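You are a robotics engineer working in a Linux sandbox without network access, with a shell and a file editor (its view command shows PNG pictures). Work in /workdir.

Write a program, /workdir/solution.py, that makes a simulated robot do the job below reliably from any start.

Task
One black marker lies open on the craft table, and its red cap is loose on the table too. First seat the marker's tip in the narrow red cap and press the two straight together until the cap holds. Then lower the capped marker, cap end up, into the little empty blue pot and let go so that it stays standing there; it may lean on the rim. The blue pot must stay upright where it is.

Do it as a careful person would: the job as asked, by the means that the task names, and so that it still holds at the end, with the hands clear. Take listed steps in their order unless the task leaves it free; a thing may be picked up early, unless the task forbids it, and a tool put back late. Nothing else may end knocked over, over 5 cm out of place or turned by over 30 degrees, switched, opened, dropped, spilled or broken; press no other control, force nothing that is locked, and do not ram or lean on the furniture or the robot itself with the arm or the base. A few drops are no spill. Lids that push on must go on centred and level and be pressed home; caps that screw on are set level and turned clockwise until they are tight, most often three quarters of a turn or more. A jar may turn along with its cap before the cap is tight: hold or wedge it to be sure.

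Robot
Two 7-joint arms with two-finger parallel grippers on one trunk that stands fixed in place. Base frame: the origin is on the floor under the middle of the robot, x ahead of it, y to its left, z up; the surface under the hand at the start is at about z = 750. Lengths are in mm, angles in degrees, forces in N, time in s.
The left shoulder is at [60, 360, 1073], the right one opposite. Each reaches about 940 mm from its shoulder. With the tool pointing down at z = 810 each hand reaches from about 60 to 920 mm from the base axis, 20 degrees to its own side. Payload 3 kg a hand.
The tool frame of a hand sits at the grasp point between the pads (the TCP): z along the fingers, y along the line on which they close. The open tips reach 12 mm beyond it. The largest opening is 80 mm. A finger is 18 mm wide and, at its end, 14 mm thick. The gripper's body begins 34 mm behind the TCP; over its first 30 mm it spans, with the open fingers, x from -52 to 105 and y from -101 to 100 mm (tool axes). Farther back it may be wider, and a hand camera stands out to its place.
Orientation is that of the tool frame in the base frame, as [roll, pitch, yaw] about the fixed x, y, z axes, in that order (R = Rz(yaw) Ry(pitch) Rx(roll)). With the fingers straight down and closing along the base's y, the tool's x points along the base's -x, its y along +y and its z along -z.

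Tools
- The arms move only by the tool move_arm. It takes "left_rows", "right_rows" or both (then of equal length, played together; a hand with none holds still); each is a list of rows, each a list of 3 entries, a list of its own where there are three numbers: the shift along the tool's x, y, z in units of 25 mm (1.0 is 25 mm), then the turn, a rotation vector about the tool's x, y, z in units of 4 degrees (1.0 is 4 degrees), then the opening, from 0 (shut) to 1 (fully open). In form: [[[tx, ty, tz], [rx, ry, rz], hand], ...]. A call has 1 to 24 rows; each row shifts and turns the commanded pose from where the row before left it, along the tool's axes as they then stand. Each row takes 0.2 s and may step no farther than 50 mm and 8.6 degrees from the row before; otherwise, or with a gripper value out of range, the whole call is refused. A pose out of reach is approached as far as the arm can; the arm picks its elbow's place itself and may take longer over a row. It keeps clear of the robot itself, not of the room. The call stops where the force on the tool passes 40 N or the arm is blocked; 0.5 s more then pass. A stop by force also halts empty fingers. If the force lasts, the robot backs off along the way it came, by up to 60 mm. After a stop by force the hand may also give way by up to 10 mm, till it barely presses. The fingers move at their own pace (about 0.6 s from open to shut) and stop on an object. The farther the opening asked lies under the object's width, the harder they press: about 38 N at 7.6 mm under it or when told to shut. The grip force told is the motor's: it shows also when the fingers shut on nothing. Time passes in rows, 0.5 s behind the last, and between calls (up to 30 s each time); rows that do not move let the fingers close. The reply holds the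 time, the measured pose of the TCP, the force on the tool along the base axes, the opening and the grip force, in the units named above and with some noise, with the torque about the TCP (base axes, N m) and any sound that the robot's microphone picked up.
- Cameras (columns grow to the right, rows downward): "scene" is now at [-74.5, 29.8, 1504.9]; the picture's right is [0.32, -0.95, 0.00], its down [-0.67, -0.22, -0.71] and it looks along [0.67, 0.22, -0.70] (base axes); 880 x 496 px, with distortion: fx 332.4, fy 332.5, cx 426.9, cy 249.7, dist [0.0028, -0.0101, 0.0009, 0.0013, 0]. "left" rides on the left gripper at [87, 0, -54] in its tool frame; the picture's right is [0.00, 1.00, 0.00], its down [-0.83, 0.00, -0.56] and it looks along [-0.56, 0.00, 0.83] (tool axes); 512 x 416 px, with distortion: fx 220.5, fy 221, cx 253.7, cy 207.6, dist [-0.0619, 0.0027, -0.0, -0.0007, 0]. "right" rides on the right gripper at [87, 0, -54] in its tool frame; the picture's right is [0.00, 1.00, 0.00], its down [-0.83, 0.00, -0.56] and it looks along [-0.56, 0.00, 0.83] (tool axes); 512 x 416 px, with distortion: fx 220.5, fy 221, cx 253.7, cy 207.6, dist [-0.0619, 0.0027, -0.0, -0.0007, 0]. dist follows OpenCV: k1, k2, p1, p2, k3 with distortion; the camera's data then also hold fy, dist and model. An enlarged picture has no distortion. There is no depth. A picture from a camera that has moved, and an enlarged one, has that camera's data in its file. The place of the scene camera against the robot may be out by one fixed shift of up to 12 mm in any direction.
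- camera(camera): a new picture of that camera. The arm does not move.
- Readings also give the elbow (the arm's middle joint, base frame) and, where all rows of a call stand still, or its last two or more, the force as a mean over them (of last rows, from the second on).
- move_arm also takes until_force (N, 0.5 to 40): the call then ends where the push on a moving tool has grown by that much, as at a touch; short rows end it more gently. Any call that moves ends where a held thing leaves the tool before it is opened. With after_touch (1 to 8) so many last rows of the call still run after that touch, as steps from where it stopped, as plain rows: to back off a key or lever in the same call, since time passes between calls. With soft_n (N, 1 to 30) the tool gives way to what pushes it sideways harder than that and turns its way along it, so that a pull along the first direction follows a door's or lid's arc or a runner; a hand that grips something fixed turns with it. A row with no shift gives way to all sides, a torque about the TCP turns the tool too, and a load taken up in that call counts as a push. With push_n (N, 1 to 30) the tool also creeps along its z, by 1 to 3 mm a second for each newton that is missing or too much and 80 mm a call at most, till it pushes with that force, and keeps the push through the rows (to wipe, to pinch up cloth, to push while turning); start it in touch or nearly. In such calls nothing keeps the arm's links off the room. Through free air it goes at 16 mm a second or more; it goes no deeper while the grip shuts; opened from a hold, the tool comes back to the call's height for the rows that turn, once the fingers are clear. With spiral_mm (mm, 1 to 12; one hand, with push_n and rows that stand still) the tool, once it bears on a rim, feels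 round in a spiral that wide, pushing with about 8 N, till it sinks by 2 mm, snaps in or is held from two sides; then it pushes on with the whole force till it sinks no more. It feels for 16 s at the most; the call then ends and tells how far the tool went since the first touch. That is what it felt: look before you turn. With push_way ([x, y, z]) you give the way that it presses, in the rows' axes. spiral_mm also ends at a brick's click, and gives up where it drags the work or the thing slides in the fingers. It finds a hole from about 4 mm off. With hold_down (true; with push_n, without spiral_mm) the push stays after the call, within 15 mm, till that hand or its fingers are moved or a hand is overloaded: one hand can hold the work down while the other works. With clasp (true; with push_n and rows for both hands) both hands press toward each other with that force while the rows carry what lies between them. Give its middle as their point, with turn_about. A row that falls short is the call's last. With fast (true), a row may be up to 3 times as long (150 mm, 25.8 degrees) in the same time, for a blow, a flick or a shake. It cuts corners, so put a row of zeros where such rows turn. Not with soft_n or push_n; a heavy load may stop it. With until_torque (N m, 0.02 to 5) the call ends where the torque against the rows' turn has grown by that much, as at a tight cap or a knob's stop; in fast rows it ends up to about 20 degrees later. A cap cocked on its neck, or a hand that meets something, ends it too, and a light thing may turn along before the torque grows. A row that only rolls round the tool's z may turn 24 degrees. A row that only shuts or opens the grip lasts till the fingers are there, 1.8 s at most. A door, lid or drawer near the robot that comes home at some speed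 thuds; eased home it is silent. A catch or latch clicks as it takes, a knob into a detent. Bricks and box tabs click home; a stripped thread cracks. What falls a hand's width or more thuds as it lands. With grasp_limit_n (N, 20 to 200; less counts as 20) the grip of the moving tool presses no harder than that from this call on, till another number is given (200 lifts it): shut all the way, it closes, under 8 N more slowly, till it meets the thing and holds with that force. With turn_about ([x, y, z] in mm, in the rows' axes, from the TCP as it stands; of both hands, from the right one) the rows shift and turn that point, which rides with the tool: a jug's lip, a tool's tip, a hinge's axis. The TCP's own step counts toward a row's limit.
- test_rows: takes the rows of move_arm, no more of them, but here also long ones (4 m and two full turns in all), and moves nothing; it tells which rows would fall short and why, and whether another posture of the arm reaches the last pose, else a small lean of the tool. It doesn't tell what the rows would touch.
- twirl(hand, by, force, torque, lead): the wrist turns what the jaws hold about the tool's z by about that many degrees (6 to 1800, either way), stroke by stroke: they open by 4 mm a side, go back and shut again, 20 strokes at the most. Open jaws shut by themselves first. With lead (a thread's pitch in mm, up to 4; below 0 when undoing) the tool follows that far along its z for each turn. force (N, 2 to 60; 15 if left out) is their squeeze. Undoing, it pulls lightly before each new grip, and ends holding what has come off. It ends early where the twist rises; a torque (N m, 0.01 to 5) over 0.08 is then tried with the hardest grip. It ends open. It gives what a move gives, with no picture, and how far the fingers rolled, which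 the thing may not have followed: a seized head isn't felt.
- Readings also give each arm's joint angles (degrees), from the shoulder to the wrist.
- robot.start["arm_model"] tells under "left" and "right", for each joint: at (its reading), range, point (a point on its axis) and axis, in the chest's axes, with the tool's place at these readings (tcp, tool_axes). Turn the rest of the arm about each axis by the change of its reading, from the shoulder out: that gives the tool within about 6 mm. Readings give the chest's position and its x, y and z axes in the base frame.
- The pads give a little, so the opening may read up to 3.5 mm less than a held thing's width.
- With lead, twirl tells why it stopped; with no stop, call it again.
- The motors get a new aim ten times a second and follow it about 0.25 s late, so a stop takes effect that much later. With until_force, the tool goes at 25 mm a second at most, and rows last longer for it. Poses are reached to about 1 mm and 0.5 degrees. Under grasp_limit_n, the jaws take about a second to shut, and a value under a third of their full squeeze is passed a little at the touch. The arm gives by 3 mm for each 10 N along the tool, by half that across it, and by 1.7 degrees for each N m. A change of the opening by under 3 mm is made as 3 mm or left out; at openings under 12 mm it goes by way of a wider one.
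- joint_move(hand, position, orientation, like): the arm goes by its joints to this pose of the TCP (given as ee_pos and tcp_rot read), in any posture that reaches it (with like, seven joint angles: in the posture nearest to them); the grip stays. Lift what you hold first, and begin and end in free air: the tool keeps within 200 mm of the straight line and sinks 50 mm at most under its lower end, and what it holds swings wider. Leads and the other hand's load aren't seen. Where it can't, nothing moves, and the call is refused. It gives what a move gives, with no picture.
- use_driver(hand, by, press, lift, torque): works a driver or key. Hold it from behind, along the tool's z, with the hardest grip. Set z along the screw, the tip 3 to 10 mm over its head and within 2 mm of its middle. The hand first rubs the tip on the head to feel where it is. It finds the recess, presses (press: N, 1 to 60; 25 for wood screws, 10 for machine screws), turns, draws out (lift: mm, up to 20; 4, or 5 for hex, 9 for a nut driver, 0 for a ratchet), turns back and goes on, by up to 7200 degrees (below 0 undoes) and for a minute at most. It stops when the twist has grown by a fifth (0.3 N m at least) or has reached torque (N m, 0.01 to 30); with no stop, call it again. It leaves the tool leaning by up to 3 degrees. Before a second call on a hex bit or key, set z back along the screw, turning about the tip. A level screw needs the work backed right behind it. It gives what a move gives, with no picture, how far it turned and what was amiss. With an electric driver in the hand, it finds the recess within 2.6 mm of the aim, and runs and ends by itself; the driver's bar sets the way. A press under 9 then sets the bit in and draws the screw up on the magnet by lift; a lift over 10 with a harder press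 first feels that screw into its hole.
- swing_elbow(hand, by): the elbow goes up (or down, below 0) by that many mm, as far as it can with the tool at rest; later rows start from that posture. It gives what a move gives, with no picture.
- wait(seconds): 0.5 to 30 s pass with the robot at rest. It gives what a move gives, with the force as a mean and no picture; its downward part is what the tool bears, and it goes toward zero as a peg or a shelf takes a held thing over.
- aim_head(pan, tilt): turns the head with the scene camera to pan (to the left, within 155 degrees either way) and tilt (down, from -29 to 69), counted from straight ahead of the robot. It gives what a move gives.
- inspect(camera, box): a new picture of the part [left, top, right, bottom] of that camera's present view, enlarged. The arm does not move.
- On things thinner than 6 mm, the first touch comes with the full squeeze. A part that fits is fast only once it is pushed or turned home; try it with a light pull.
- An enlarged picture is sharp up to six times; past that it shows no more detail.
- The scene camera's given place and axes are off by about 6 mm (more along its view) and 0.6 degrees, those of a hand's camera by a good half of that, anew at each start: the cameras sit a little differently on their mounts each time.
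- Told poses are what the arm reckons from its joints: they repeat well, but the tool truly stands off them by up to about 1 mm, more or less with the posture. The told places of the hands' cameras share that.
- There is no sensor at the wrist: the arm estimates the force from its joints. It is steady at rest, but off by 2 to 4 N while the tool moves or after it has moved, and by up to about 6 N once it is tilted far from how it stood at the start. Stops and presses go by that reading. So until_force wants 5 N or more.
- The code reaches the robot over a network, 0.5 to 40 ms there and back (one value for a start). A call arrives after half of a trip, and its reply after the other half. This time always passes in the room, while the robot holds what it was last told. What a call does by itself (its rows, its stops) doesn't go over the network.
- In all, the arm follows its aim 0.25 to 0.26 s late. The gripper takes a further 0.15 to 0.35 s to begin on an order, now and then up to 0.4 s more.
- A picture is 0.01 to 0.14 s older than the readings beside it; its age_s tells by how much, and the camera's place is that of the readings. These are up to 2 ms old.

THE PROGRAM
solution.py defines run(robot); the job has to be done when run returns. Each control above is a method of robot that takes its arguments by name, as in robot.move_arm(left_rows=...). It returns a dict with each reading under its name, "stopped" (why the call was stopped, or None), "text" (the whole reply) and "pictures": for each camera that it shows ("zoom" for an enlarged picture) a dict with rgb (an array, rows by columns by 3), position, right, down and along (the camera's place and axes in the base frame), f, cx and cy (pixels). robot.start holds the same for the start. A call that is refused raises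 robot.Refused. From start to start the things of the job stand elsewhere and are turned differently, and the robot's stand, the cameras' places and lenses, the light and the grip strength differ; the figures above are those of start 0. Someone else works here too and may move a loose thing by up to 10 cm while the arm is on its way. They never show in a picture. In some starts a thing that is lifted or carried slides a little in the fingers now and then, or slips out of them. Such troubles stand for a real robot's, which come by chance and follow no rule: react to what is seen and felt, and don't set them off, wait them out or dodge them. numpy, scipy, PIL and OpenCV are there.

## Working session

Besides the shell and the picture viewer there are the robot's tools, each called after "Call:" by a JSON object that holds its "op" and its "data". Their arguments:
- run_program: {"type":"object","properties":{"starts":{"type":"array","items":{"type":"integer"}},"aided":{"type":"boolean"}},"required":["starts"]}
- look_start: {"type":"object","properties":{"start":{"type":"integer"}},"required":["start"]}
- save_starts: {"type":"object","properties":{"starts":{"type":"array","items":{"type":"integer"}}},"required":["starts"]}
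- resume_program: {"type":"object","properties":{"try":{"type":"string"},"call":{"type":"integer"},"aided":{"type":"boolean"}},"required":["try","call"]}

Start 0 reads:
time: 0.0
left_ee_pos: [531.7, 172.3, 1034.0]
left_tcp_rot: [-180.0, 0.0, 179.9]
left_contact_force: [0.0, 0.0, 0.0]
left_torque: [0.0, 0.0, 0.0]
left_width: 80.2
left_grip_force: 0.0
left_joint angles: [15.1, -4.4, 6.5, 129.5, 0.6, 55.0, 21.2]
left_elbow: [112.8, 335.9, 1393.9]
right_ee_pos: [457.9, -273.0, 1090.2]
right_tcp_rot: [-180.0, 0.0, 179.9]
right_contact_force: [0.0, 0.0, 0.0]
right_torque: [0.0, 0.0, 0.0]
right_width: 80.2
right_grip_force: 0.1
right_joint angles: [6.5, -25.6, 5.4, 141.8, 2.6, 63.7, 10.3]
right_elbow: [-3.1, -358.8, 1394.1]
chest position: [-0.1, -0.2, 1073.0]
chest axes: [[1.0, -0.0004, 0.0], [0.0004, 1.0, 0.0], [0.0, 0.0, 1.0]]
head pan, tilt: [18.4, 44.7]
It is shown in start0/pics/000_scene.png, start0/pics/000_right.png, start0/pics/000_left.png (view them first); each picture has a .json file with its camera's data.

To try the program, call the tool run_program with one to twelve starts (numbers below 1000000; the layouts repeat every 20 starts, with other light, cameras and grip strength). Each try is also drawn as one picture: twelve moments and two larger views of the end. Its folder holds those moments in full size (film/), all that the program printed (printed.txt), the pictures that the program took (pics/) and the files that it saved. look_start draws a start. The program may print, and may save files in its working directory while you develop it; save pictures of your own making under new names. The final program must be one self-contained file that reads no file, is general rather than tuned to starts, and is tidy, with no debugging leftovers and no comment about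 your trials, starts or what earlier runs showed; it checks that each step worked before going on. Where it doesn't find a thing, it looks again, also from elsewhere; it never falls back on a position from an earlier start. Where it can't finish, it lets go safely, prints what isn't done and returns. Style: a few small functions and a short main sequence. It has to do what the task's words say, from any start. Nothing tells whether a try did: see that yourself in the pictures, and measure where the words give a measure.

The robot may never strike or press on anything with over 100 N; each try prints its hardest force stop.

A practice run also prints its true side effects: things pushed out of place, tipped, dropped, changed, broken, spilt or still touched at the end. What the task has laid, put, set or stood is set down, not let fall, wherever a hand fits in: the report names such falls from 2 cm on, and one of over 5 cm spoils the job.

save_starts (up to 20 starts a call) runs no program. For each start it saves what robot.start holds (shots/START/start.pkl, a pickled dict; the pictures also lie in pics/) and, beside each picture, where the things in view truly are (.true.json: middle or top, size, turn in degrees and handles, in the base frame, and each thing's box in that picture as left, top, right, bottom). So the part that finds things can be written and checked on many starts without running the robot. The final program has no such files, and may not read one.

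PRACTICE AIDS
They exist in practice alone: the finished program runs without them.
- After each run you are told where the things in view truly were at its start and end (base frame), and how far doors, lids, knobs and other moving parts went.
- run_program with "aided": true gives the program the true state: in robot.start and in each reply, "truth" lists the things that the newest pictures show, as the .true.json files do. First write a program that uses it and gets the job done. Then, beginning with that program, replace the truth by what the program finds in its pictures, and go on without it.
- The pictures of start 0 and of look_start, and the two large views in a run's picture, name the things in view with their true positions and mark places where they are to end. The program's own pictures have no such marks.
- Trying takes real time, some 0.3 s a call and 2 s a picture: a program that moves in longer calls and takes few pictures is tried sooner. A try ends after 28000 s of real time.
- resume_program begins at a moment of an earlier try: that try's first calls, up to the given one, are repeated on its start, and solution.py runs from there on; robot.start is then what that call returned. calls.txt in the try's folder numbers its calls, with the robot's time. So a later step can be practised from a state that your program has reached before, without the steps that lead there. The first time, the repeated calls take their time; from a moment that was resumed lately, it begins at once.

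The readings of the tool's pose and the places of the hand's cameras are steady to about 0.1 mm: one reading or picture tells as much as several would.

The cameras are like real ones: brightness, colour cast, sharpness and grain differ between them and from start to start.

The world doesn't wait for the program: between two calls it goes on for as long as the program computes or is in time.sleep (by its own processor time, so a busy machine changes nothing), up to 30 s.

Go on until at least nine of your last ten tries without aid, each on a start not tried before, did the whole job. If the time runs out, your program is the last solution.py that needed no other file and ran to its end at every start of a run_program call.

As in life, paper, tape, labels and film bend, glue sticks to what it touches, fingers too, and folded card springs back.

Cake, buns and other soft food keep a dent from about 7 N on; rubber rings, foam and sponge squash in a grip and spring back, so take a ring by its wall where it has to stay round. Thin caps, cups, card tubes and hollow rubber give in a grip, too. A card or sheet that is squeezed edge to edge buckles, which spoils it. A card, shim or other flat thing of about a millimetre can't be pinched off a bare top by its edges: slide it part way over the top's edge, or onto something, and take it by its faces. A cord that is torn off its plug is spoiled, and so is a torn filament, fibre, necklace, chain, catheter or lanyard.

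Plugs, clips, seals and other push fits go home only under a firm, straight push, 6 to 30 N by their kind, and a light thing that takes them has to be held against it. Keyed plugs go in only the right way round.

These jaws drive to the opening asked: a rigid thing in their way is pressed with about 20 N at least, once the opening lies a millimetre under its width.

```bash
cd /workdir; ls -laR . | head -50; cat start0/pics/*.json; python3 -c "import sys, cv2, numpy, scipy; print(sys.version, cv2.__version__, numpy.__version__, scipy.__version__)"; nproc; free -g
```

```text
.:
total 16
drwxr-xr-x  4 agent agent 4096 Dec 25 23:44 .
drwxr-xr-x 22 root  root  4096 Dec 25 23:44 ..
drwxr-xr-x  2 agent agent 4096 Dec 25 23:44 pics
drwxr-xr-x  3 agent agent 4096 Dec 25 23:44 start0

./pics:
total 8
drwxr-xr-x 2 agent agent 4096 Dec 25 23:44 .
drwxr-xr-x 4 agent agent 4096 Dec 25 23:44 ..

./start0:
total 12
drwxr-xr-x 3 agent agent 4096 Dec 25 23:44 .
drwxr-xr-x 4 agent agent 4096 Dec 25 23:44 ..
drwxr-xr-x 2 agent agent 4096 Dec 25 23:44 pics

./start0/pics:
total 1232
drwxr-xr-x 2 agent agent   4096 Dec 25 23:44 .
drwxr-xr-x 3 agent agent   4096 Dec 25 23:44 ..
-rw-r--r-- 1 agent agent    270 Jan  1  1970 000_left.json
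-rw-r--r-- 1 agent agent 315096 Jan  1  1970 000_left.png
-rw-r--r-- 1 agent agent    269 Jan  1  1970 000_right.json
-rw-r--r-- 1 agent agent 359153 Jan  1  1970 000_right.png
-rw-r--r-- 1 agent agent    272 Jan  1  1970 000_scene.json
-rw-r--r-- 1 agent agent 562090 Jan  1  1970 000_scene.png
{"position": [445.2, 173.7, 1086.5], "right": [0.0014, 1.0, 0.0013], "down": [0.8279, -0.0019, 0.5609], "along": [0.5609, 0.0003, -0.8279], "f": 220.5, "cx": 253.7, "cy": 207.6, "fy": 221.0, "dist": [-0.0619, 0.0027, -0.0, -0.0007, 0], "model": "radial", "age_s": 0.019}{"position": [372.5, -272.4, 1144.0], "right": [0.002, 1.0, 0.0011], "down": [0.828, -0.0023, 0.5608], "along": [0.5608, -0.0002, -0.828], "f": 220.5, "cx": 253.7, "cy": 207.6, "fy": 221.0, "dist": [-0.0619, 0.0027, -0.0, -0.0007, 0], "model": "radial", "age_s": 0.019}{"position": [-74.5, 29.8, 1504.9], "right": [0.3152, -0.949, 0.0], "down": [-0.6672, -0.2216, -0.7111], "along": [0.6749, 0.2242, -0.7031], "f": 332.4, "cx": 426.9, "cy": 249.7, "fy": 332.5, "dist": [0.0028, -0.0101, 0.0009, 0.0013, 0], "model": "radial", "age_s": 0.022}3.13.15 (main, Aug  5 2026, 12:25:43) [GCC 15.3.0] 4.12.0 2.3.5 1.16.1
2
               total        used        free      shared  buff/cache   available
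Mem:               3           0           3           0           0           3
Swap:              0           0           0
```

View /workdir/start0/pics/000_scene.png

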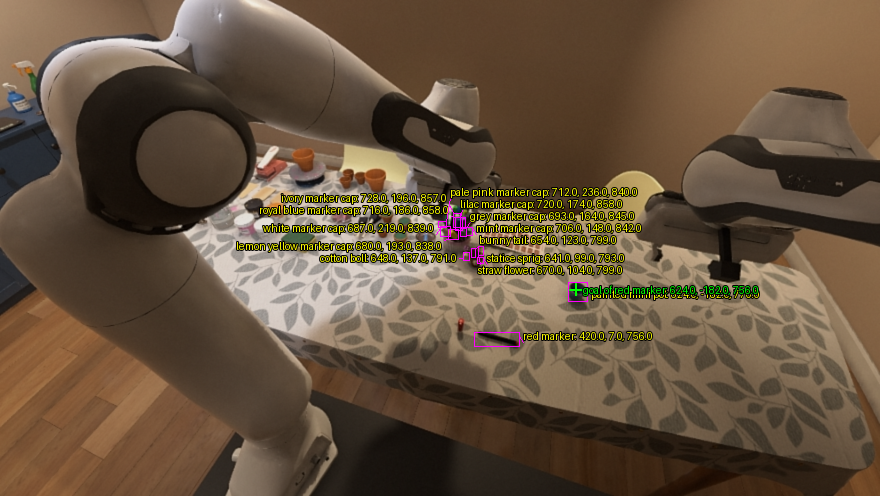

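View /workdir/start0/pics/000_right.png

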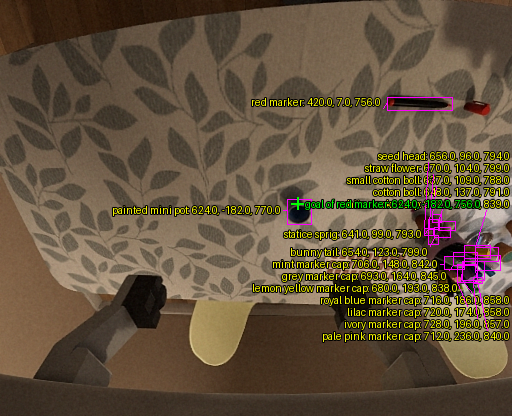

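View /workdir/start0/pics/000_left.png

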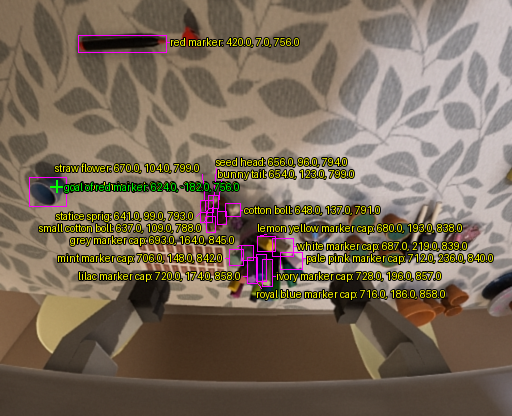

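Call:
{"op": "save_starts", "data": {"starts": [0,1,2,3,4,5,6,7,8,9,10,11,12,13,14,15,16,17,18,19]}}

```text
shots/0: start.pkl, pics/000_scene.true.json, pics/000_right.true.json, pics/000_left.true.json
shots/1: start.pkl, pics/000_scene.true.json, pics/000_right.true.json, pics/000_left.true.json
shots/2: start.pkl, pics/000_scene.true.json, pics/000_right.true.json, pics/000_left.true.json
shots/3: start.pkl, pics/000_scene.true.json, pics/000_right.true.json, pics/000_left.true.json
shots/4: start.pkl, pics/000_scene.true.json, pics/000_right.true.json, pics/000_left.true.json
shots/5: start.pkl, pics/000_scene.true.json, pics/000_right.true.json, pics/000_left.true.json
shots/6: start.pkl, pics/000_scene.true.json, pics/000_right.true.json, pics/000_left.true.json
shots/7: start.pkl, pics/000_scene.true.json, pics/000_right.true.json, pics/000_left.true.json
shots/8: start.pkl, pics/000_scene.true.json, pics/000_right.true.json, pics/000_left.true.json
shots/9: start.pkl, pics/000_scene.true.json, pics/000_right.true.json, pics/000_left.true.json
shots/10: start.pkl, pics/000_scene.true.json, pics/000_right.true.json, pics/000_left.true.json
shots/11: start.pkl, pics/000_scene.true.json, pics/000_right.true.json, pics/000_left.true.json
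shots/12: start.pkl, pics/000_scene.true.json, pics/000_right.true.json, pics/000_left.true.json
shots/13: start.pkl, pics/000_scene.true.json, pics/000_right.true.json, pics/000_left.true.json
shots/14: start.pkl, pics/000_scene.true.json, pics/000_right.true.json, pics/000_left.true.json
shots/15: start.pkl, pics/000_scene.true.json, pics/000_right.true.json, pics/000_left.true.json
shots/16: start.pkl, pics/000_scene.true.json, pics/000_right.true.json, pics/000_left.true.json
shots/17: start.pkl, pics/000_scene.true.json, pics/000_right.true.json, pics/000_left.true.json
shots/18: start.pkl, pics/000_scene.true.json, pics/000_right.true.json, pics/000_left.true.json
shots/19: start.pkl, pics/000_scene.true.json, pics/000_right.true.json, pics/000_left.true.json
```

```bash
cd /workdir; ls -la shots/0 shots/0/pics; cat shots/0/pics/000_right.true.json; python3 -c "
import pickle
d=pickle.load(open('shots/0/start.pkl','rb'))
for k,v in d.items():
    if k=='pictures':
        for c,p in v.items():
            print(c,{a:(b if a!='rgb' else b.shape) for a,b in p.items()})
    else: print(k,repr(v))
"
```

```text
shots/0:
total 2544
drwxr-xr-x  3 agent agent    4096 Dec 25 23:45 .
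drwxr-xr-x 22 agent agent    4096 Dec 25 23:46 ..
drwxr-xr-x  2 agent agent    4096 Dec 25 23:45 pics
-rw-r--r--  1 agent agent 2592383 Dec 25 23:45 start.pkl

shots/0/pics:
total 1216
drwxr-xr-x 2 agent agent   4096 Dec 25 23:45 .
drwxr-xr-x 3 agent agent   4096 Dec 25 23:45 ..
-rw-r--r-- 1 agent agent    270 Jan  1  1970 000_left.json
-rw-r--r-- 1 agent agent 295645 Jan  1  1970 000_left.png
-rw-r--r-- 1 agent agent   2809 Jan  1  1970 000_left.true.json
-rw-r--r-- 1 agent agent    269 Jan  1  1970 000_right.json
-rw-r--r-- 1 agent agent 351264 Jan  1  1970 000_right.png
-rw-r--r-- 1 agent agent   2813 Jan  1  1970 000_right.true.json
-rw-r--r-- 1 agent agent    272 Jan  1  1970 000_scene.json
-rw-r--r-- 1 agent agent 561135 Jan  1  1970 000_scene.png
-rw-r--r-- 1 agent agent   2756 Jan  1  1970 000_scene.true.json
{"time_s": 0.0, "things": [{"name": "red marker", "centre": [420.0, 7.0, 756.0], "size": [13.0, 13.0, 114.0], "yaw": 180.0, "tilt": 90, "foot_top_z": [750.0, 763.0], "box": [387, 97, 452, 110]}, {"name": "painted mini pot", "centre": [624.0, -182.0, 770.0], "size": [47.0, 47.0, 40.0], "yaw": -142.0, "tilt": 0, "foot_top_z": [750.0, 790.0], "box": [287, 199, 311, 224]}, {"name": "lemon yellow marker cap", "centre": [680.0, 193.0, 838.0], "size": [18.0, 14.0, 40.0], "yaw": -175.0, "tilt": 36, "foot_top_z": [815.0, 861.0], "box": [464, 245, 490, 258]}, {"name": "grey marker cap", "centre": [693.0, 164.0, 845.0], "size": [18.0, 14.0, 40.0], "yaw": -116.0, "tilt": 30, "foot_top_z": [822.0, 867.0], "box": [453, 252, 477, 265]}, {"name": "royal blue marker cap", "centre": [716.0, 186.0, 858.0], "size": [18.0, 14.0, 40.0], "yaw": 3.0, "tilt": 3, "foot_top_z": [838.0, 879.0], "box": [462, 261, 484, 280]}, {"name": "white marker cap", "centre": [687.0, 219.0, 839.0],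 "size": [18.0, 14.0, 40.0], "yaw": 165.0, "tilt": 36, "foot_top_z": [816.0, 861.0], "box": [475, 247, 498, 261]}, {"name": "lilac marker cap", "centre": [720.0, 174.0, 858.0], "size": [18.0, 14.0, 40.0], "yaw": 160.0, "tilt": 4, "foot_top_z": [837.0, 878.0], "box": [457, 264, 477, 282]}, {"name": "mint marker cap", "centre": [706.0, 148.0, 842.0], "size": [18.0, 14.0, 40.0], "yaw": -126.0, "tilt": 32, "foot_top_z": [819.0, 865.0], "box": [444, 256, 464, 269]}, {"name": "ivory marker cap", "centre": [728.0, 196.0, 857.0], "size": [18.0, 14.0, 40.0], "yaw": 30.0, "tilt": 7, "foot_top_z": [836.0, 878.0], "box": [473, 277, 482, 283]}, {"name": "bunny tail", "centre": [654.0, 123.0, 799.0], "size": [12.0, 14.0, 40.0], "yaw": 180.0, "tilt": 0, "foot_top_z": [779.0, 818.0], "box": [434, 227, 450, 237]}, {"name": "statice sprig", "centre": [641.0, 99.0, 793.0], "size": [22.0, 16.0, 29.0], "yaw": 180.0, "tilt": 0, "foot_top_z": [779.0, 807.0], "box": [428, 219, 439, 229]}, {"name": "cotton boll", "centre": [648.0, 137.0, 791.0], "size": [18.0, 26.0, 25.0], "yaw": 180.0, "tilt": 0, "foot_top_z": [779.0, 803.0], "box": [438, 221, 455, 230]}, {"name": "pale pink marker cap", "centre": [712.0, 236.0, 840.0], "size": [18.0, 14.0, 40.0], "yaw": 7.0, "tilt": 35, "foot_top_z": [819.0, 862.0], "box": [475, 255, 500, 270]}, {"name": "small cotton boll", "centre": [637.0, 109.0, 788.0], "size": [24.0, 14.0, 19.0], "yaw": 180.0, "tilt": 0, "foot_top_z": [779.0, 798.0], "box": [432, 214, 441, 222]}, {"name": "straw flower", "centre": [670.0, 104.0, 799.0], "size": [15.0, 14.0, 41.0], "yaw": 180.0, "tilt": 0, "foot_top_z": [779.0, 820.0], "box": [428, 235, 438, 244]}, {"name": "seed head", "centre": [656.0, 96.0, 794.0], "size": [14.0, 18.0, 31.0], "yaw": 180.0, "tilt": 0, "foot_top_z": [779.0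, 809.0], "box": [424, 228, 433, 235]}]}stopped None
text 'time: 0.0\nleft_ee_pos: [531.7, 172.3, 1034.0]\nleft_tcp_rot: [-180.0, 0.0, 179.9]\nleft_contact_force: [0.0, 0.0, 0.0]\nleft_torque: [0.0, 0.0, 0.0]\nleft_width: 80.2\nleft_grip_force: 0.0\nleft_joint angles: [15.1, -4.4, 6.5, 129.5, 0.6, 55.0, 21.2]\nleft_elbow: [112.8, 335.9, 1393.9]\nright_ee_pos: [457.9, -273.0, 1090.2]\nright_tcp_rot: [-180.0, 0.0, 179.9]\nright_contact_force: [0.0, 0.0, 0.0]\nright_torque: [0.0, 0.0, 0.0]\nright_width: 80.2\nright_grip_force: 0.1\nright_joint angles: [6.5, -25.6, 5.4, 141.8, 2.6, 63.7, 10.3]\nright_elbow: [-3.1, -358.8, 1394.1]\nchest position: [-0.1, -0.2, 1073.0]\nchest axes: [[1.0, -0.0004, 0.0], [0.0004, 1.0, 0.0], [0.0, 0.0, 1.0]]\nhead pan, tilt: [18.4, 44.7]'
time 0.0
left_ee_pos [531.7, 172.3, 1034.0]
left_tcp_rot [-180.0, 0.0, 179.9]
left_contact_force [0.0, 0.0, 0.0]
left_torque [0.0, 0.0, 0.0]
left_width 80.2
left_grip_force 0.0
left_joint angles [15.1, -4.4, 6.5, 129.5, 0.6, 55.0, 21.2]
left_elbow [112.8, 335.9, 1393.9]
right_ee_pos [457.9, -273.0, 1090.2]
right_tcp_rot [-180.0, 0.0, 179.9]
right_contact_force [0.0, 0.0, 0.0]
right_torque [0.0, 0.0, 0.0]
right_width 80.2
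right_grip_force 0.1
right_joint angles [6.5, -25.6, 5.4, 141.8, 2.6, 63.7, 10.3]
right_elbow [-3.1, -358.8, 1394.1]
chest position [-0.1, -0.2, 1073.0]
chest axes [[1.0, -0.0004, 0.0], [0.0004, 1.0, 0.0], [0.0, 0.0, 1.0]]
head pan, tilt [18.4, 44.7]
scene {'position': array([ -74.5,   29.8, 1504.9]), 'right': array([ 0.3152, -0.949 ,  0.    ]), 'down': array([-0.6672, -0.2216, -0.7111]), 'along': array([ 0.6749,  0.2242, -0.7031]), 'f': 332.4, 'cx': 426.9, 'cy': 249.7, 'fy': 332.5, 'dist': array([ 0.0028, -0.0101,  0.0009,  0.0013,  0.    ]), 'model': 'radial', 'age_s': 0.022, 'rgb': (496, 880, 3)}
right {'position': array([ 372.5, -272.4, 1144. ]), 'right': array([0.002 , 1.    , 0.0011]), 'down': array([ 0.828 , -0.0023,  0.5608]), 'along': array([ 5.608e-01, -2.000e-04, -8.280e-01]), 'f': 220.5, 'cx': 253.7, 'cy': 207.6, 'fy': 221.0, 'dist': array([-0.0619,  0.0027, -0.    , -0.0007,  0.    ]), 'model': 'radial', 'age_s': 0.019, 'rgb': (416, 512, 3)}
left {'position': array([ 445.2,  173.7, 1086.5]), 'right': array([0.0014, 1.    , 0.0013]), 'down': array([ 0.8279, -0.0019,  0.5609]), 'along': array([ 5.609e-01,  3.000e-04, -8.279e-01]), 'f': 220.5, 'cx': 253.7, 'cy': 207.6, 'fy': 221.0, 'dist': array([-0.0619,  0.0027, -0.    , -0.0007,  0.    ]), 'model': 'radial', 'age_s': 0.019, 'rgb': (416, 512, 3)}
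arm_model {'left': {'at': [15.06, -4.42, 6.52, 129.49, 0.62, 54.95, 21.16], 'range': [[-164.0, 164.0], [-99.0, 99.0], [-164.0, 164.0], [6.0, 174.0], [-164.0, 164.0], [-33.0, 179.0], [-209.0, 119.0]], 'point': [[60.0, 360.0, 0.0], [60.0, 360.0, 0.0], [36.5, 366.3, 315.1], [113.0, 336.0, 321.4], [449.8, 204.4, 168.1], [449.8, 204.4, 168.1], [531.7, 172.6, 61.0]], 'axis': [[0.0, 0.0, -1.0], [0.2598, 0.9657, 0.0], [0.0744, -0.02, -0.997], [0.3675, 0.93, 0.0088], [-0.7628, 0.296, 0.5749], [0.3617, 0.9323, -0.0001], [0.0008, -0.0003, 1.0]], 'slides': [False, False, False, False, False, False, False], 'tcp': [531.6, 172.6, -39.0], 'tool_axes': [[-1.0, 0.0008, 0.0008], [0.0008, 1.0, 0.0003], [-0.0008, 0.0003, -1.0]]}, 'right': {'at': [6.46, -25.56, 5.39, 141.8, 2.6, 63.71, 10.25], 'range': [[-164.0, 164.0], [-99.0, 99.0], [-164.0, 164.0], [6.0, 174.0], [-164.0, 164.0], [-33.0, 179.0], [-209.0, 119.0]], 'point': [[60.0, -360.0, 0.0], [60.0, -360.0, 0.0], [-75.5, -375.3, 285.1], [-2.7, -359.3, 320.5], [371.4, -288.4, 224.1], [371.4, -288.4, 224.1], [458.0, -272.8, 117.1]], 'axis': [[0.0, 0.0, 1.0], [-0.1125, 0.9937, 0.0], [-0.4286, -0.0485, 0.9022], [-0.1961, 0.9797, -0.0405], [0.8823, 0.1583, -0.4434], [-0.1765, 0.9843, 0.0002], [-0.0005, 0.0001, -1.0]], 'slides': [False, False, False, False, False, False, False], 'tcp': [457.9, -272.8, 17.1], 'tool_axes': [[-1.0, 0.0015, 0.0005], [0.0015, 1.0, 0.0001], [-0.0005, 0.0001, -1.0]]}}
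```

```bash
cd /workdir; python3 -c "
import pickle,json
for s in range(20):
    d=pickle.load(open(f'shots/{s}/start.pkl','rb'))
    th={}
    for c in ['scene','left','right']:
        for t in json.load(open(f'shots/{s}/pics/000_{c}.true.json'))['things']:
            th.setdefault(t['name'],t)
    print('---',s,d['left_ee_pos'],d['left_tcp_rot'],d['right_ee_pos'],d['right_tcp_rot'],d['head pan, tilt'],d['chest position'])
    for n,t in th.items():
        if 'red' in n or 'pot' in n: print('   ',n,t['centre'],t['size'],t['yaw'],t['tilt'],t['foot_top_z'])
    print('    others:',[ (n,t['centre'][:2]) for n,t in th.items() if not('red' in n or 'pot' in n)][:3], len(th))
"
python3 -c "
from PIL import Image
for k in range(5):
    W=Image.new('RGB',(1760,992))
    for i in range(4):
        W.paste(Image.open(f'/workdir/shots/{k*4+i}/pics/000_scene.png'),((i%2)*880,(i//2)*496))
    W.save(f'/tmp/sc{k}.png')
"
```

```text
--- 0 [531.7, 172.3, 1034.0] [-180.0, 0.0, 179.9] [457.9, -273.0, 1090.2] [-180.0, 0.0, 179.9] [18.4, 44.7] [-0.1, -0.2, 1073.0]
    red marker [420.0, 7.0, 756.0] [13.0, 13.0, 114.0] 180.0 90 [750.0, 763.0]
    painted mini pot [624.0, -182.0, 770.0] [47.0, 47.0, 40.0] -142.0 0 [750.0, 790.0]
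    others: [('lemon yellow marker cap', [680.0, 193.0]), ('grey marker cap', [693.0, 164.0]), ('royal blue marker cap', [716.0, 186.0])] 16
--- 1 [620.9, 200.4, 1090.5] [179.9, 0.0, -180.0] [540.6, -399.3, 1061.4] [-179.7, 0.2, -179.8] [-21.8, 55.9] [0.1, -0.1, 1073.0]
    red marker [470.0, 7.0, 756.0] [13.0, 13.0, 114.0] -180.0 90 [750.0, 763.0]
    painted mini pot [503.0, -348.0, 770.0] [47.0, 47.0, 40.0] 85.0 0 [750.0, 790.0]
    others: [('royal blue marker cap', [765.0, 186.0]), ('lemon yellow marker cap', [730.0, 193.0]), ('grey marker cap', [743.0, 164.0])] 16
--- 2 [611.8, 272.4, 1011.2] [-180.0, 0.0, -180.0] [609.6, -245.6, 1053.2] [-180.0, 0.0, 179.9] [-3.3, 48.4] [0.1, 0.2, 1073.1]
    red marker [520.0, 107.0, 756.0] [13.0, 13.0, 114.0] 180.0 90 [750.0, 763.0]
    painted mini pot [634.0, -211.0, 770.0] [47.0, 47.0, 40.0] 152.0 0 [750.0, 790.0]
    red marker cap [518.0, 200.0, 770.0] [18.0, 14.0, 40.0] 180.0 0 [750.0, 790.0]
    others: [('lemon yellow marker cap', [780.0, 293.0]), ('grey marker cap', [793.0, 264.0]), ('white marker cap', [788.0, 319.0])] 16
--- 3 [519.8, 185.9, 1018.2] [180.0, 0.0, -179.9] [606.2, -242.5, 1042.8] [180.0, -0.1, -180.0] [0.9, 36.0] [-0.1, 0.0, 1073.2]
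    red marker [520.0, 107.0, 756.0] [13.0, 13.0, 114.0] -180.0 90 [750.0, 763.0]
    painted mini pot [722.0, -227.0, 770.0] [47.0, 47.0, 40.0] 35.0 0 [750.0, 790.0]
    red marker cap [518.0, 200.0, 770.0] [18.0, 14.0, 40.0] 180.0 0 [750.0, 790.0]
    dried flower pot [762.0, 212.0, 770.0] [46.0, 46.0, 40.0] 180.0 0 [750.0, 790.0]
    others: [('statice sprig', [741.0, 199.0]), ('small cotton boll', [737.0, 209.0]), ('bunny tail', [754.0, 223.0])] 16
--- 4 [473.6, 203.6, 1044.0] [-179.9, -0.1, -179.9] [490.9, -212.0, 1018.8] [-180.0, 0.0, -180.0] [-9.1, 46.4] [0.1, -0.1, 1073.0]
    red marker [520.0, 57.0, 756.0] [13.0, 13.0, 114.0] 180.0 90 [750.0, 763.0]
    painted mini pot [739.0, -186.0, 770.0] [47.0, 47.0, 40.0] 147.0 0 [750.0, 790.0]
    red marker cap [518.0, 150.0, 770.0] [18.0, 14.0, 40.0] 180.0 0 [750.0, 790.0]
    others: [('statice sprig', [741.0, 149.0]), ('small cotton boll', [737.0, 159.0]), ('bunny tail', [754.0, 173.0])] 16
--- 5 [565.7, 260.2, 1088.4] [-180.0, -0.1, 179.9] [608.6, -209.6, 1063.8] [180.0, 0.0, -179.9] [9.4, 60.3] [-0.1, -0.0, 1072.9]
    red marker [470.0, 107.0, 756.0] [13.0, 13.0, 114.0] -180.0 90 [750.0, 763.0]
    painted mini pot [656.0, -245.0, 770.0] [47.0, 47.0, 40.0] -80.0 0 [750.0, 790.0]
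    others: [('grey marker cap', [743.0, 264.0]), ('lemon yellow marker cap', [730.0, 293.0]), ('royal blue marker cap', [765.0, 286.0])] 16
--- 6 [499.8, 237.4, 1033.6] [-180.0, 0.0, 179.9] [497.5, -292.8, 1003.4] [-180.0, 0.0, 180.0] [4.2, 44.4] [-0.0, -0.0, 1073.0]
    red marker [520.0, 57.0, 756.0] [13.0, 13.0, 114.0] 180.0 90 [750.0, 763.0]
    painted mini pot [680.0, -288.0, 770.0] [47.0, 47.0, 40.0] 120.0 0 [750.0, 790.0]
    red marker cap [518.0, 150.0, 770.0] [18.0, 14.0, 40.0] 180.0 0 [750.0, 790.0]
    others: [('lemon yellow marker cap', [780.0, 243.0]), ('small cotton boll', [737.0, 159.0]), ('statice sprig', [741.0, 149.0])] 16
--- 7 [481.2, 57.1, 1030.5] [179.9, -0.1, 179.9] [512.9, -444.7, 1056.5] [180.0, 0.0, -180.0] [-3.7, 56.7] [-0.2, -0.0, 1073.0]
    red marker [420.0, 7.0, 756.0] [13.0, 13.0, 114.0] -180.0 90 [750.0, 763.0]
    painted mini pot [494.0, -414.0, 770.0] [47.0, 47.0, 40.0] -167.0 0 [750.0, 790.0]
    red marker cap [418.0, 100.0, 770.0] [18.0, 14.0, 40.0] 180.0 0 [750.0, 790.0]
    others: [('statice sprig', [641.0, 99.0]), ('small cotton boll', [637.0, 109.0]), ('seed head', [656.0, 96.0])] 16
--- 8 [499.0, 202.4, 1029.1] [180.0, 0.0, 179.8] [541.5, -256.4, 1018.2] [180.0, -0.1, -180.0] [17.9, 64.0] [0.2, 0.1, 1072.9]
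    red marker [420.0, 57.0, 756.0] [13.0, 13.0, 114.0] 180.0 90 [750.0, 763.0]
    painted mini pot [489.0, -145.0, 770.0] [47.0, 47.0, 40.0] -120.0 0 [750.0, 790.0]
    red marker cap [418.0, 150.0, 770.0] [18.0, 14.0, 40.0] 180.0 0 [750.0, 790.0]
    others: [('lemon yellow marker cap', [680.0, 243.0]), ('grey marker cap', [693.0, 214.0]), ('statice sprig', [641.0, 149.0])] 16
--- 9 [561.2, 244.0, 1097.2] [180.0, 0.0, 179.9] [616.8, -323.4, 1010.8] [180.0, 0.0, 179.9] [6.2, 44.0] [0.1, -0.0, 1072.8]
    red marker [520.0, 57.0, 756.0] [13.0, 13.0, 114.0] 180.0 90 [750.0, 763.0]
    painted mini pot [491.0, -238.0, 770.0] [47.0, 47.0, 40.0] -160.0 0 [750.0, 790.0]
    red marker cap [518.0, 150.0, 770.0] [18.0, 14.0, 40.0] 180.0 0 [750.0, 790.0]
    others: [('lemon yellow marker cap', [780.0, 243.0]), ('grey marker cap', [793.0, 214.0]), ('white marker cap', [788.0, 269.0])] 16
--- 10 [484.8, 175.3, 1079.5] [180.0, 0.0, 180.0] [518.3, -299.8, 1100.2] [-180.0, 0.0, -180.0] [-12.3, 38.5] [-0.1, -0.0, 1073.0]
    red marker [520.0, 57.0, 756.0] [13.0, 13.0, 114.0] -180.0 90 [750.0, 763.0]
    painted mini pot [597.0, -270.0, 770.0] [47.0, 47.0, 40.0] -101.0 0 [750.0, 790.0]
    red marker cap [518.0, 150.0, 770.0] [18.0, 14.0, 40.0] 180.0 0 [750.0, 790.0]
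    others: [('statice sprig', [741.0, 149.0]), ('small cotton boll', [737.0, 159.0]), ('bunny tail', [754.0, 173.0])] 16
--- 11 [517.8, 341.0, 1009.3] [-180.0, 0.0, 179.9] [556.3, -139.0, 1022.7] [180.0, 0.1, -179.9] [-18.4, 41.8] [-0.0, 0.1, 1073.0]
    red marker [470.0, 107.0, 756.0] [13.0, 13.0, 114.0] 180.0 90 [750.0, 763.0]
    painted mini pot [580.0, -126.0, 770.0] [47.0, 47.0, 40.0] -120.0 0 [750.0, 790.0]
    red marker cap [468.0, 200.0, 770.0] [18.0, 14.0, 40.0] 180.0 0 [750.0, 790.0]
    others: [('lemon yellow marker cap', [730.0, 293.0]), ('white marker cap', [738.0, 319.0]), ('grey marker cap', [743.0, 264.0])] 16
--- 12 [459.8, 238.3, 1044.5] [180.0, 0.0, -180.0] [590.2, -195.5, 1046.4] [180.0, 0.1, -179.9] [16.2, 43.9] [0.2, -0.0, 1073.0]
    red marker [420.0, 57.0, 756.0] [13.0, 13.0, 114.0] 180.0 90 [750.0, 763.0]
    painted mini pot [607.0, -198.0, 770.0] [47.0, 47.0, 40.0] -4.0 0 [750.0, 790.0]
    red marker cap [418.0, 150.0, 770.0] [18.0, 14.0, 40.0] 180.0 0 [750.0, 790.0]
    others: [('lemon yellow marker cap', [680.0, 243.0]), ('grey marker cap', [693.0, 214.0]), ('white marker cap', [688.0, 269.0])] 16
--- 13 [559.5, 279.5, 1061.8] [-180.0, 0.0, 179.9] [476.0, -247.5, 1084.0] [-180.0, 0.0, -180.0] [-10.4, 50.7] [0.1, -0.0, 1073.1]
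    red marker [470.0, 57.0, 756.0] [13.0, 13.0, 114.0] 180.0 90 [750.0, 763.0]
    painted mini pot [701.0, -167.0, 770.0] [47.0, 47.0, 40.0] -35.0 0 [750.0, 790.0]
    others: [('lemon yellow marker cap', [730.0, 243.0]), ('white marker cap', [738.0, 269.0]), ('grey marker cap', [743.0, 214.0])] 16
--- 14 [601.9, 245.8, 1071.7] [-180.0, 0.0, 179.9] [596.8, -191.0, 1084.8] [180.0, 0.0, 180.0] [-15.8, 51.6] [-0.0, -0.0, 1073.1]
    red marker [420.0, 57.0, 756.0] [13.0, 13.0, 114.0] 180.0 90 [750.0, 763.0]
    painted mini pot [494.0, -168.0, 770.0] [47.0, 47.0, 40.0] -54.0 0 [750.0, 790.0]
    others: [('royal blue marker cap', [716.0, 236.0]), ('lilac marker cap', [720.0, 224.0]), ('lemon yellow marker cap', [680.0, 243.0])] 16
--- 15 [502.7, 231.4, 1073.2] [180.0, 0.0, -179.9] [505.1, -170.2, 1067.3] [-180.0, 0.0, 180.0] [1.0, 43.0] [0.0, 0.0, 1072.9]
    red marker [420.0, 107.0, 756.0] [13.0, 13.0, 114.0] -180.0 90 [750.0, 763.0]
    painted mini pot [501.0, -251.0, 770.0] [47.0, 47.0, 40.0] 90.0 0 [750.0, 790.0]
    red marker cap [418.0, 200.0, 770.0] [18.0, 14.0, 40.0] 180.0 0 [750.0, 790.0]
    others: [('grey marker cap', [693.0, 264.0]), ('lemon yellow marker cap', [680.0, 293.0]), ('royal blue marker cap', [715.0, 286.0])] 16
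--- 16 [538.8, 93.4, 1085.1] [-180.0, 0.0, 180.0] [526.6, -358.8, 1035.9] [-179.9, 0.1, -180.0] [-2.7, 57.8] [-0.0, -0.1, 1073.0]
    red marker [520.0, 7.0, 756.0] [13.0, 13.0, 114.0] -180.0 90 [750.0, 763.0]
    painted mini pot [655.0, -370.0, 770.0] [47.0, 47.0, 40.0] 59.0 0 [750.0, 790.0]
    red marker cap [518.0, 100.0, 770.0] [18.0, 14.0, 40.0] 180.0 0 [750.0, 790.0]
    others: [('statice sprig', [741.0, 99.0]), ('small cotton boll', [737.0, 109.0]), ('bunny tail', [754.0, 123.0])] 16
--- 17 [678.0, 150.8, 1002.6] [-180.0, 0.0, -180.0] [524.4, -347.4, 1002.2] [-180.0, 0.0, 180.0] [-22.5, 44.1] [-0.1, 0.0, 1073.0]
    red marker [470.0, 57.0, 756.0] [13.0, 13.0, 114.0] -180.0 90 [750.0, 763.0]
    painted mini pot [506.0, -378.0, 770.0] [47.0, 47.0, 40.0] 73.0 0 [750.0, 790.0]
    others: [('grey marker cap', [743.0, 214.0]), ('mint marker cap', [756.0, 198.0]), ('lilac marker cap', [769.0, 224.0])] 16
--- 18 [511.5, 233.1, 1070.1] [180.0, 0.1, -180.0] [553.7, -327.5, 1057.9] [-180.0, 0.0, -180.0] [-20.9, 50.1] [0.1, 0.1, 1073.1]
    red marker [420.0, 57.0, 756.0] [13.0, 13.0, 114.0] -180.0 90 [750.0, 763.0]
    painted mini pot [568.0, -263.0, 770.0] [47.0, 47.0, 40.0] 143.0 0 [750.0, 790.0]
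    others: [('lemon yellow marker cap', [680.0, 243.0]), ('grey marker cap', [693.0, 214.0]), ('white marker cap', [687.0, 269.0])] 16
--- 19 [636.1, 166.2, 1082.6] [-179.8, 0.0, -179.8] [427.4, -316.7, 1050.5] [-180.0, 0.0, 179.9] [-16.0, 50.7] [0.1, -0.0, 1073.0]
    red marker [420.0, 7.0, 756.0] [13.0, 13.0, 114.0] 180.0 90 [750.0, 763.0]
    painted mini pot [407.0, -377.0, 770.0] [47.0, 47.0, 40.0] 38.0 0 [750.0, 790.0]
    others: [('royal blue marker cap', [716.0, 186.0]), ('lilac marker cap', [720.0, 174.0]), ('grey marker cap', [693.0, 164.0])] 16
```

View /tmp/sc0.png

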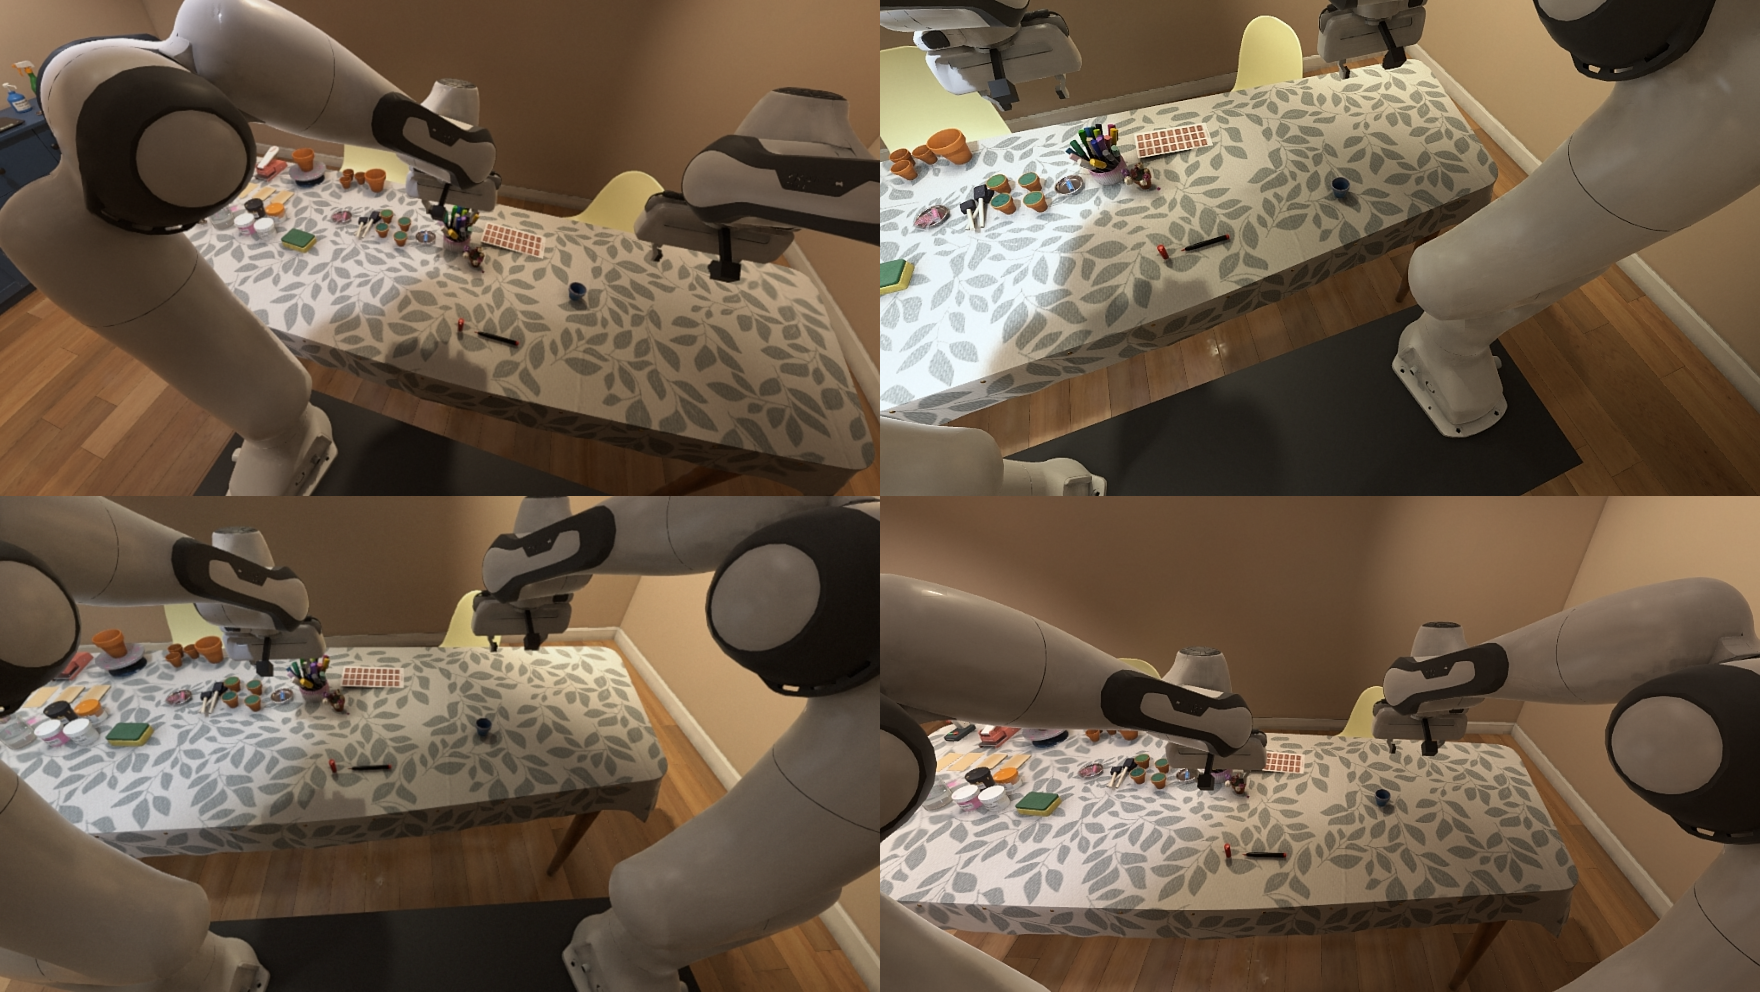

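```bash
cd /workdir; mkdir -p dev; cat > solution.py <<'EOF'
import numpy as np, pickle
from scipy.spatial.transform import Rotation as Rot
from PIL import Image

def pose(r, h):
    return np.array(r[h+'_ee_pos'],float), Rot.from_euler('xyz', r[h+'_tcp_rot'], degrees=True).as_matrix()

def rows_to(p,R,p1,R1,g,step=40,ang=7):
    rv=Rot.from_matrix(R.T@R1).as_rotvec()
    n=max(1,int(np.ceil(max(np.linalg.norm(p1-p)/step,np.degrees(np.linalg.norm(rv))/ang))))
    rows=[];Rc=R
    for i in range(n):
        rows.append([list(Rc.T@(p1-p)/n/25),list(np.degrees(rv)/n/4),g])
        Rc=Rc@Rot.from_rotvec(rv/n).as_matrix()
    return rows

def run(robot):
    r=robot.start
    T={t['name']:t for t in r['truth']}
    m=np.array(T['red marker']['centre']);c=m+[-2,93,14];pot=np.array(T['painted mini pot']['centre'])
    D=np.diag([-1.,1,-1])
    def go(h,p1,R1,g=1):
        nonlocal r
        p,R=pose(r,h)
        rows=rows_to(p,R,np.array(p1,float),R1,g)
        r=robot.move_arm(**{h+'_rows':rows})
        print(r['text']); print({k:(v if k!='pictures' else list(v)) for k,v in r.items() if k not in('text','truth')})
    go('left',c+[60,0,90],D)
    z=robot.camera(camera='left'); print(z['text'], list(z['pictures']), list(z))
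    z=robot.inspect(camera='left',box=[200,40,310,130]); print(z['text']); print({k:(v if k!='rgb' else v.shape) for k,v in z['pictures']['zoom'].items()})
    go('left',c+[0,0,60],D)
    z=robot.inspect(camera='left',box=[180,130,330,260])
    go('left',m+[10,0,70],D)
    z=robot.inspect(camera='left',box=[130,100,380,300])
    z=robot.inspect(camera='left',box=[300,130,420,230])
    go('left',m+[10,200,200],D)
    go('right',pot+[20,0,70],D)
    z=robot.inspect(camera='right',box=[180,100,330,260])
    z=robot.camera(camera='scene')
EOF
```

```text
(no output)
```

Call:
{"op": "run_program", "data": {"starts": [2], "aided": true}}

```text
start 2: the program ran to its end; ended at 7 s after 12 calls; force stops 0; side effects: none; picture: runs/002_start2/film.png
truly, at the start (base frame, mm): red marker middle [520.0, 107.0, 756.0], turned 180.0 degrees; painted mini pot middle [634.0, -211.0, 770.0], turned 152.0 degrees; lemon yellow marker cap middle [780.0, 293.0, 838.0], turned -175.0 degrees; grey marker cap middle [793.0, 264.0, 845.0], turned -116.0 degrees; white marker cap middle [788.0, 319.0, 839.0], turned 165.0 degrees; royal blue marker cap middle [816.0, 286.0, 858.0], turned 3.0 degrees; bunny tail middle [754.0, 223.0, 799.0], turned 180.0 degrees; mint marker cap middle [806.0, 248.0, 842.0], turned -126.0 degrees; statice sprig middle [741.0, 199.0, 793.0], turned 180.0 degrees; lilac marker cap middle [820.0, 273.0, 858.0], turned 160.0 degrees; cotton boll middle [748.0, 237.0, 791.0], turned 180.0 degrees; small cotton boll middle [737.0, 209.0, 788.0], turned 180.0 degrees; straw flower middle [770.0, 204.0, 799.0], turned 180.0 degrees; ivory marker cap middle [828.0, 296.0, 857.0], turned 30.0 degrees; red marker cap middle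 [518.0, 200.0, 770.0], turned 180.0 degrees; seed head middle [756.0, 196.0, 794.0], turned 180.0 degrees
truly, at the end (base frame, mm): red marker middle [520.0, 107.0, 756.0], turned 180.0 degrees; painted mini pot middle [634.0, -211.0, 770.0], turned 152.0 degrees; red marker cap middle [518.0, 200.0, 770.0], turned 180.0 degrees; lemon yellow marker cap middle [780.0, 293.0, 838.0], turned -175.0 degrees; small cotton boll middle [737.0, 209.0, 788.0], turned 180.0 degrees; cotton boll middle [748.0, 237.0, 791.0], turned 180.0 degrees; white marker cap middle [788.0, 319.0, 839.0], turned 165.0 degrees; statice sprig middle [741.0, 199.0, 793.0], turned 180.0 degrees; bunny tail middle [754.0, 223.0, 799.0], turned 180.0 degrees; grey marker cap middle [793.0, 264.0, 845.0], turned -116.0 degrees; seed head middle [756.0, 196.0, 794.0], turned 180.0 degrees; paper blossom middle [775.0, 241.0, 793.0], turned 180.0 degrees; straw flower middle [770.0, 204.0, 799.0], turned 180.0 degrees; royal blue marker cap middle [816.0, 286.0, 858.0], turned 3.0 degrees; mint marker cap middle [806.0, 248.0, 842.0], turned -126.0 degrees; berry sprig middle [777.0, 215.0, 795.0], turned 180.0 degrees
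pped': None, 'time': 5.5, 'left_ee_pos': [529.9, 308.2, 955.7], 'left_tcp_rot': [-179.7, 0.1, 179.9], 'left_contact_force': [1.0, -1.0, 0.3], 'left_torque': [0.15, 0.08, 0.11], 'left_width': 80.0, 'left_grip_force': 0.1, 'left_joint angles': [4.4, -2.9, 1.8, 140.9, 0.5, 41.9, 5.7], 'left_elbow': [125.8, 352.0, 1393.0], 'right_ee_pos': [609.7, -245.2, 1053.3], 'right_tcp_rot': [-180.0, 0.0, 179.9], 'right_contact_force': [-0.7, -0.3, -0.2], 'right_torque': [0.03, -0.12, 0.0], 'right_width': 80.0, 'right_grip_force': 0.1, 'right_joint angles': [7.2, 3.3, 4.7, 117.1, -0.3, 59.6, 12.1], 'right_elbow': [159.0, -341.0, 1384.0], "left joints allow a turn about the tool's z of": [210.0, -110.0], 'chest position': [0.0, 0.2, 1073.1], 'chest axes': [[1.0, 0.0001, 0.0], [-0.0001, 1.0, 0.0], [0.0, 0.0, 1.0]], 'head pan, tilt': [-3.3, 48.4], 'pictures': []}
time: 7.4
left_ee_pos: [530.2, 308.0, 955.5]
left_tcp_rot: [-179.8, 0.1, 179.9]
left_contact_force: [0.5, -0.6, -0.2]
left_torque: [0.08, 0.08, 0.02]
left_width: 80.0
left_grip_force: 0.0
left_joint angles: [4.5, -2.9, 1.8, 140.9, 0.4, 41.9, 5.8]
left_elbow: [125.8, 352.0, 1393.0]
right_ee_pos: [653.9, -211.1, 840.2]
right_tcp_rot: [-180.0, 0.0, 179.9]
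right_contact_force: [0.1, -1.0, -1.5]
right_torque: [0.09, 0.2, -0.04]
right_width: 80.0
right_grip_force: 0.0
right_joint angles: [9.8, 29.9, 4.3, 113.5, -3.7, 36.8, 16.6]
right_elbow: [285.0, -315.2, 1305.9]
right joints allow a turn about the tool's z of: [140.0, -260.0]
chest position: [0.2, 0.2, 1073.1]
chest axes: [[1.0, 0.0001, -0.0001], [-0.0001, 1.0, 0.0], [0.0001, 0.0, 1.0]]
head pan, tilt: [-3.3, 48.4]
{'stopped': None, 'time': 7.4, 'left_ee_pos': [530.2, 308.0, 955.5], 'left_tcp_rot': [-179.8, 0.1, 179.9], 'left_contact_force': [0.5, -0.6, -0.2], 'left_torque': [0.08, 0.08, 0.02], 'left_width': 80.0, 'left_grip_force': 0.0, 'left_joint angles': [4.5, -2.9, 1.8, 140.9, 0.4, 41.9, 5.8], 'left_elbow': [125.8, 352.0, 1393.0], 'right_ee_pos': [653.9, -211.1, 840.2], 'right_tcp_rot': [-180.0, 0.0, 179.9], 'right_contact_force': [0.1, -1.0, -1.5], 'right_torque': [0.09, 0.2, -0.04], 'right_width': 80.0, 'right_grip_force': 0.0, 'right_joint angles': [9.8, 29.9, 4.3, 113.5, -3.7, 36.8, 16.6], 'right_elbow': [285.0, -315.2, 1305.9], "right joints allow a turn about the tool's z of": [140.0, -260.0], 'chest position': [0.2, 0.2, 1073.1], 'chest axes': [[1.0, 0.0001, -0.0001], [-0.0001, 1.0, 0.0], [0.0001, 0.0, 1.0]], 'head pan, tilt': [-3.3, 48.4], 'pictures': []}
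```

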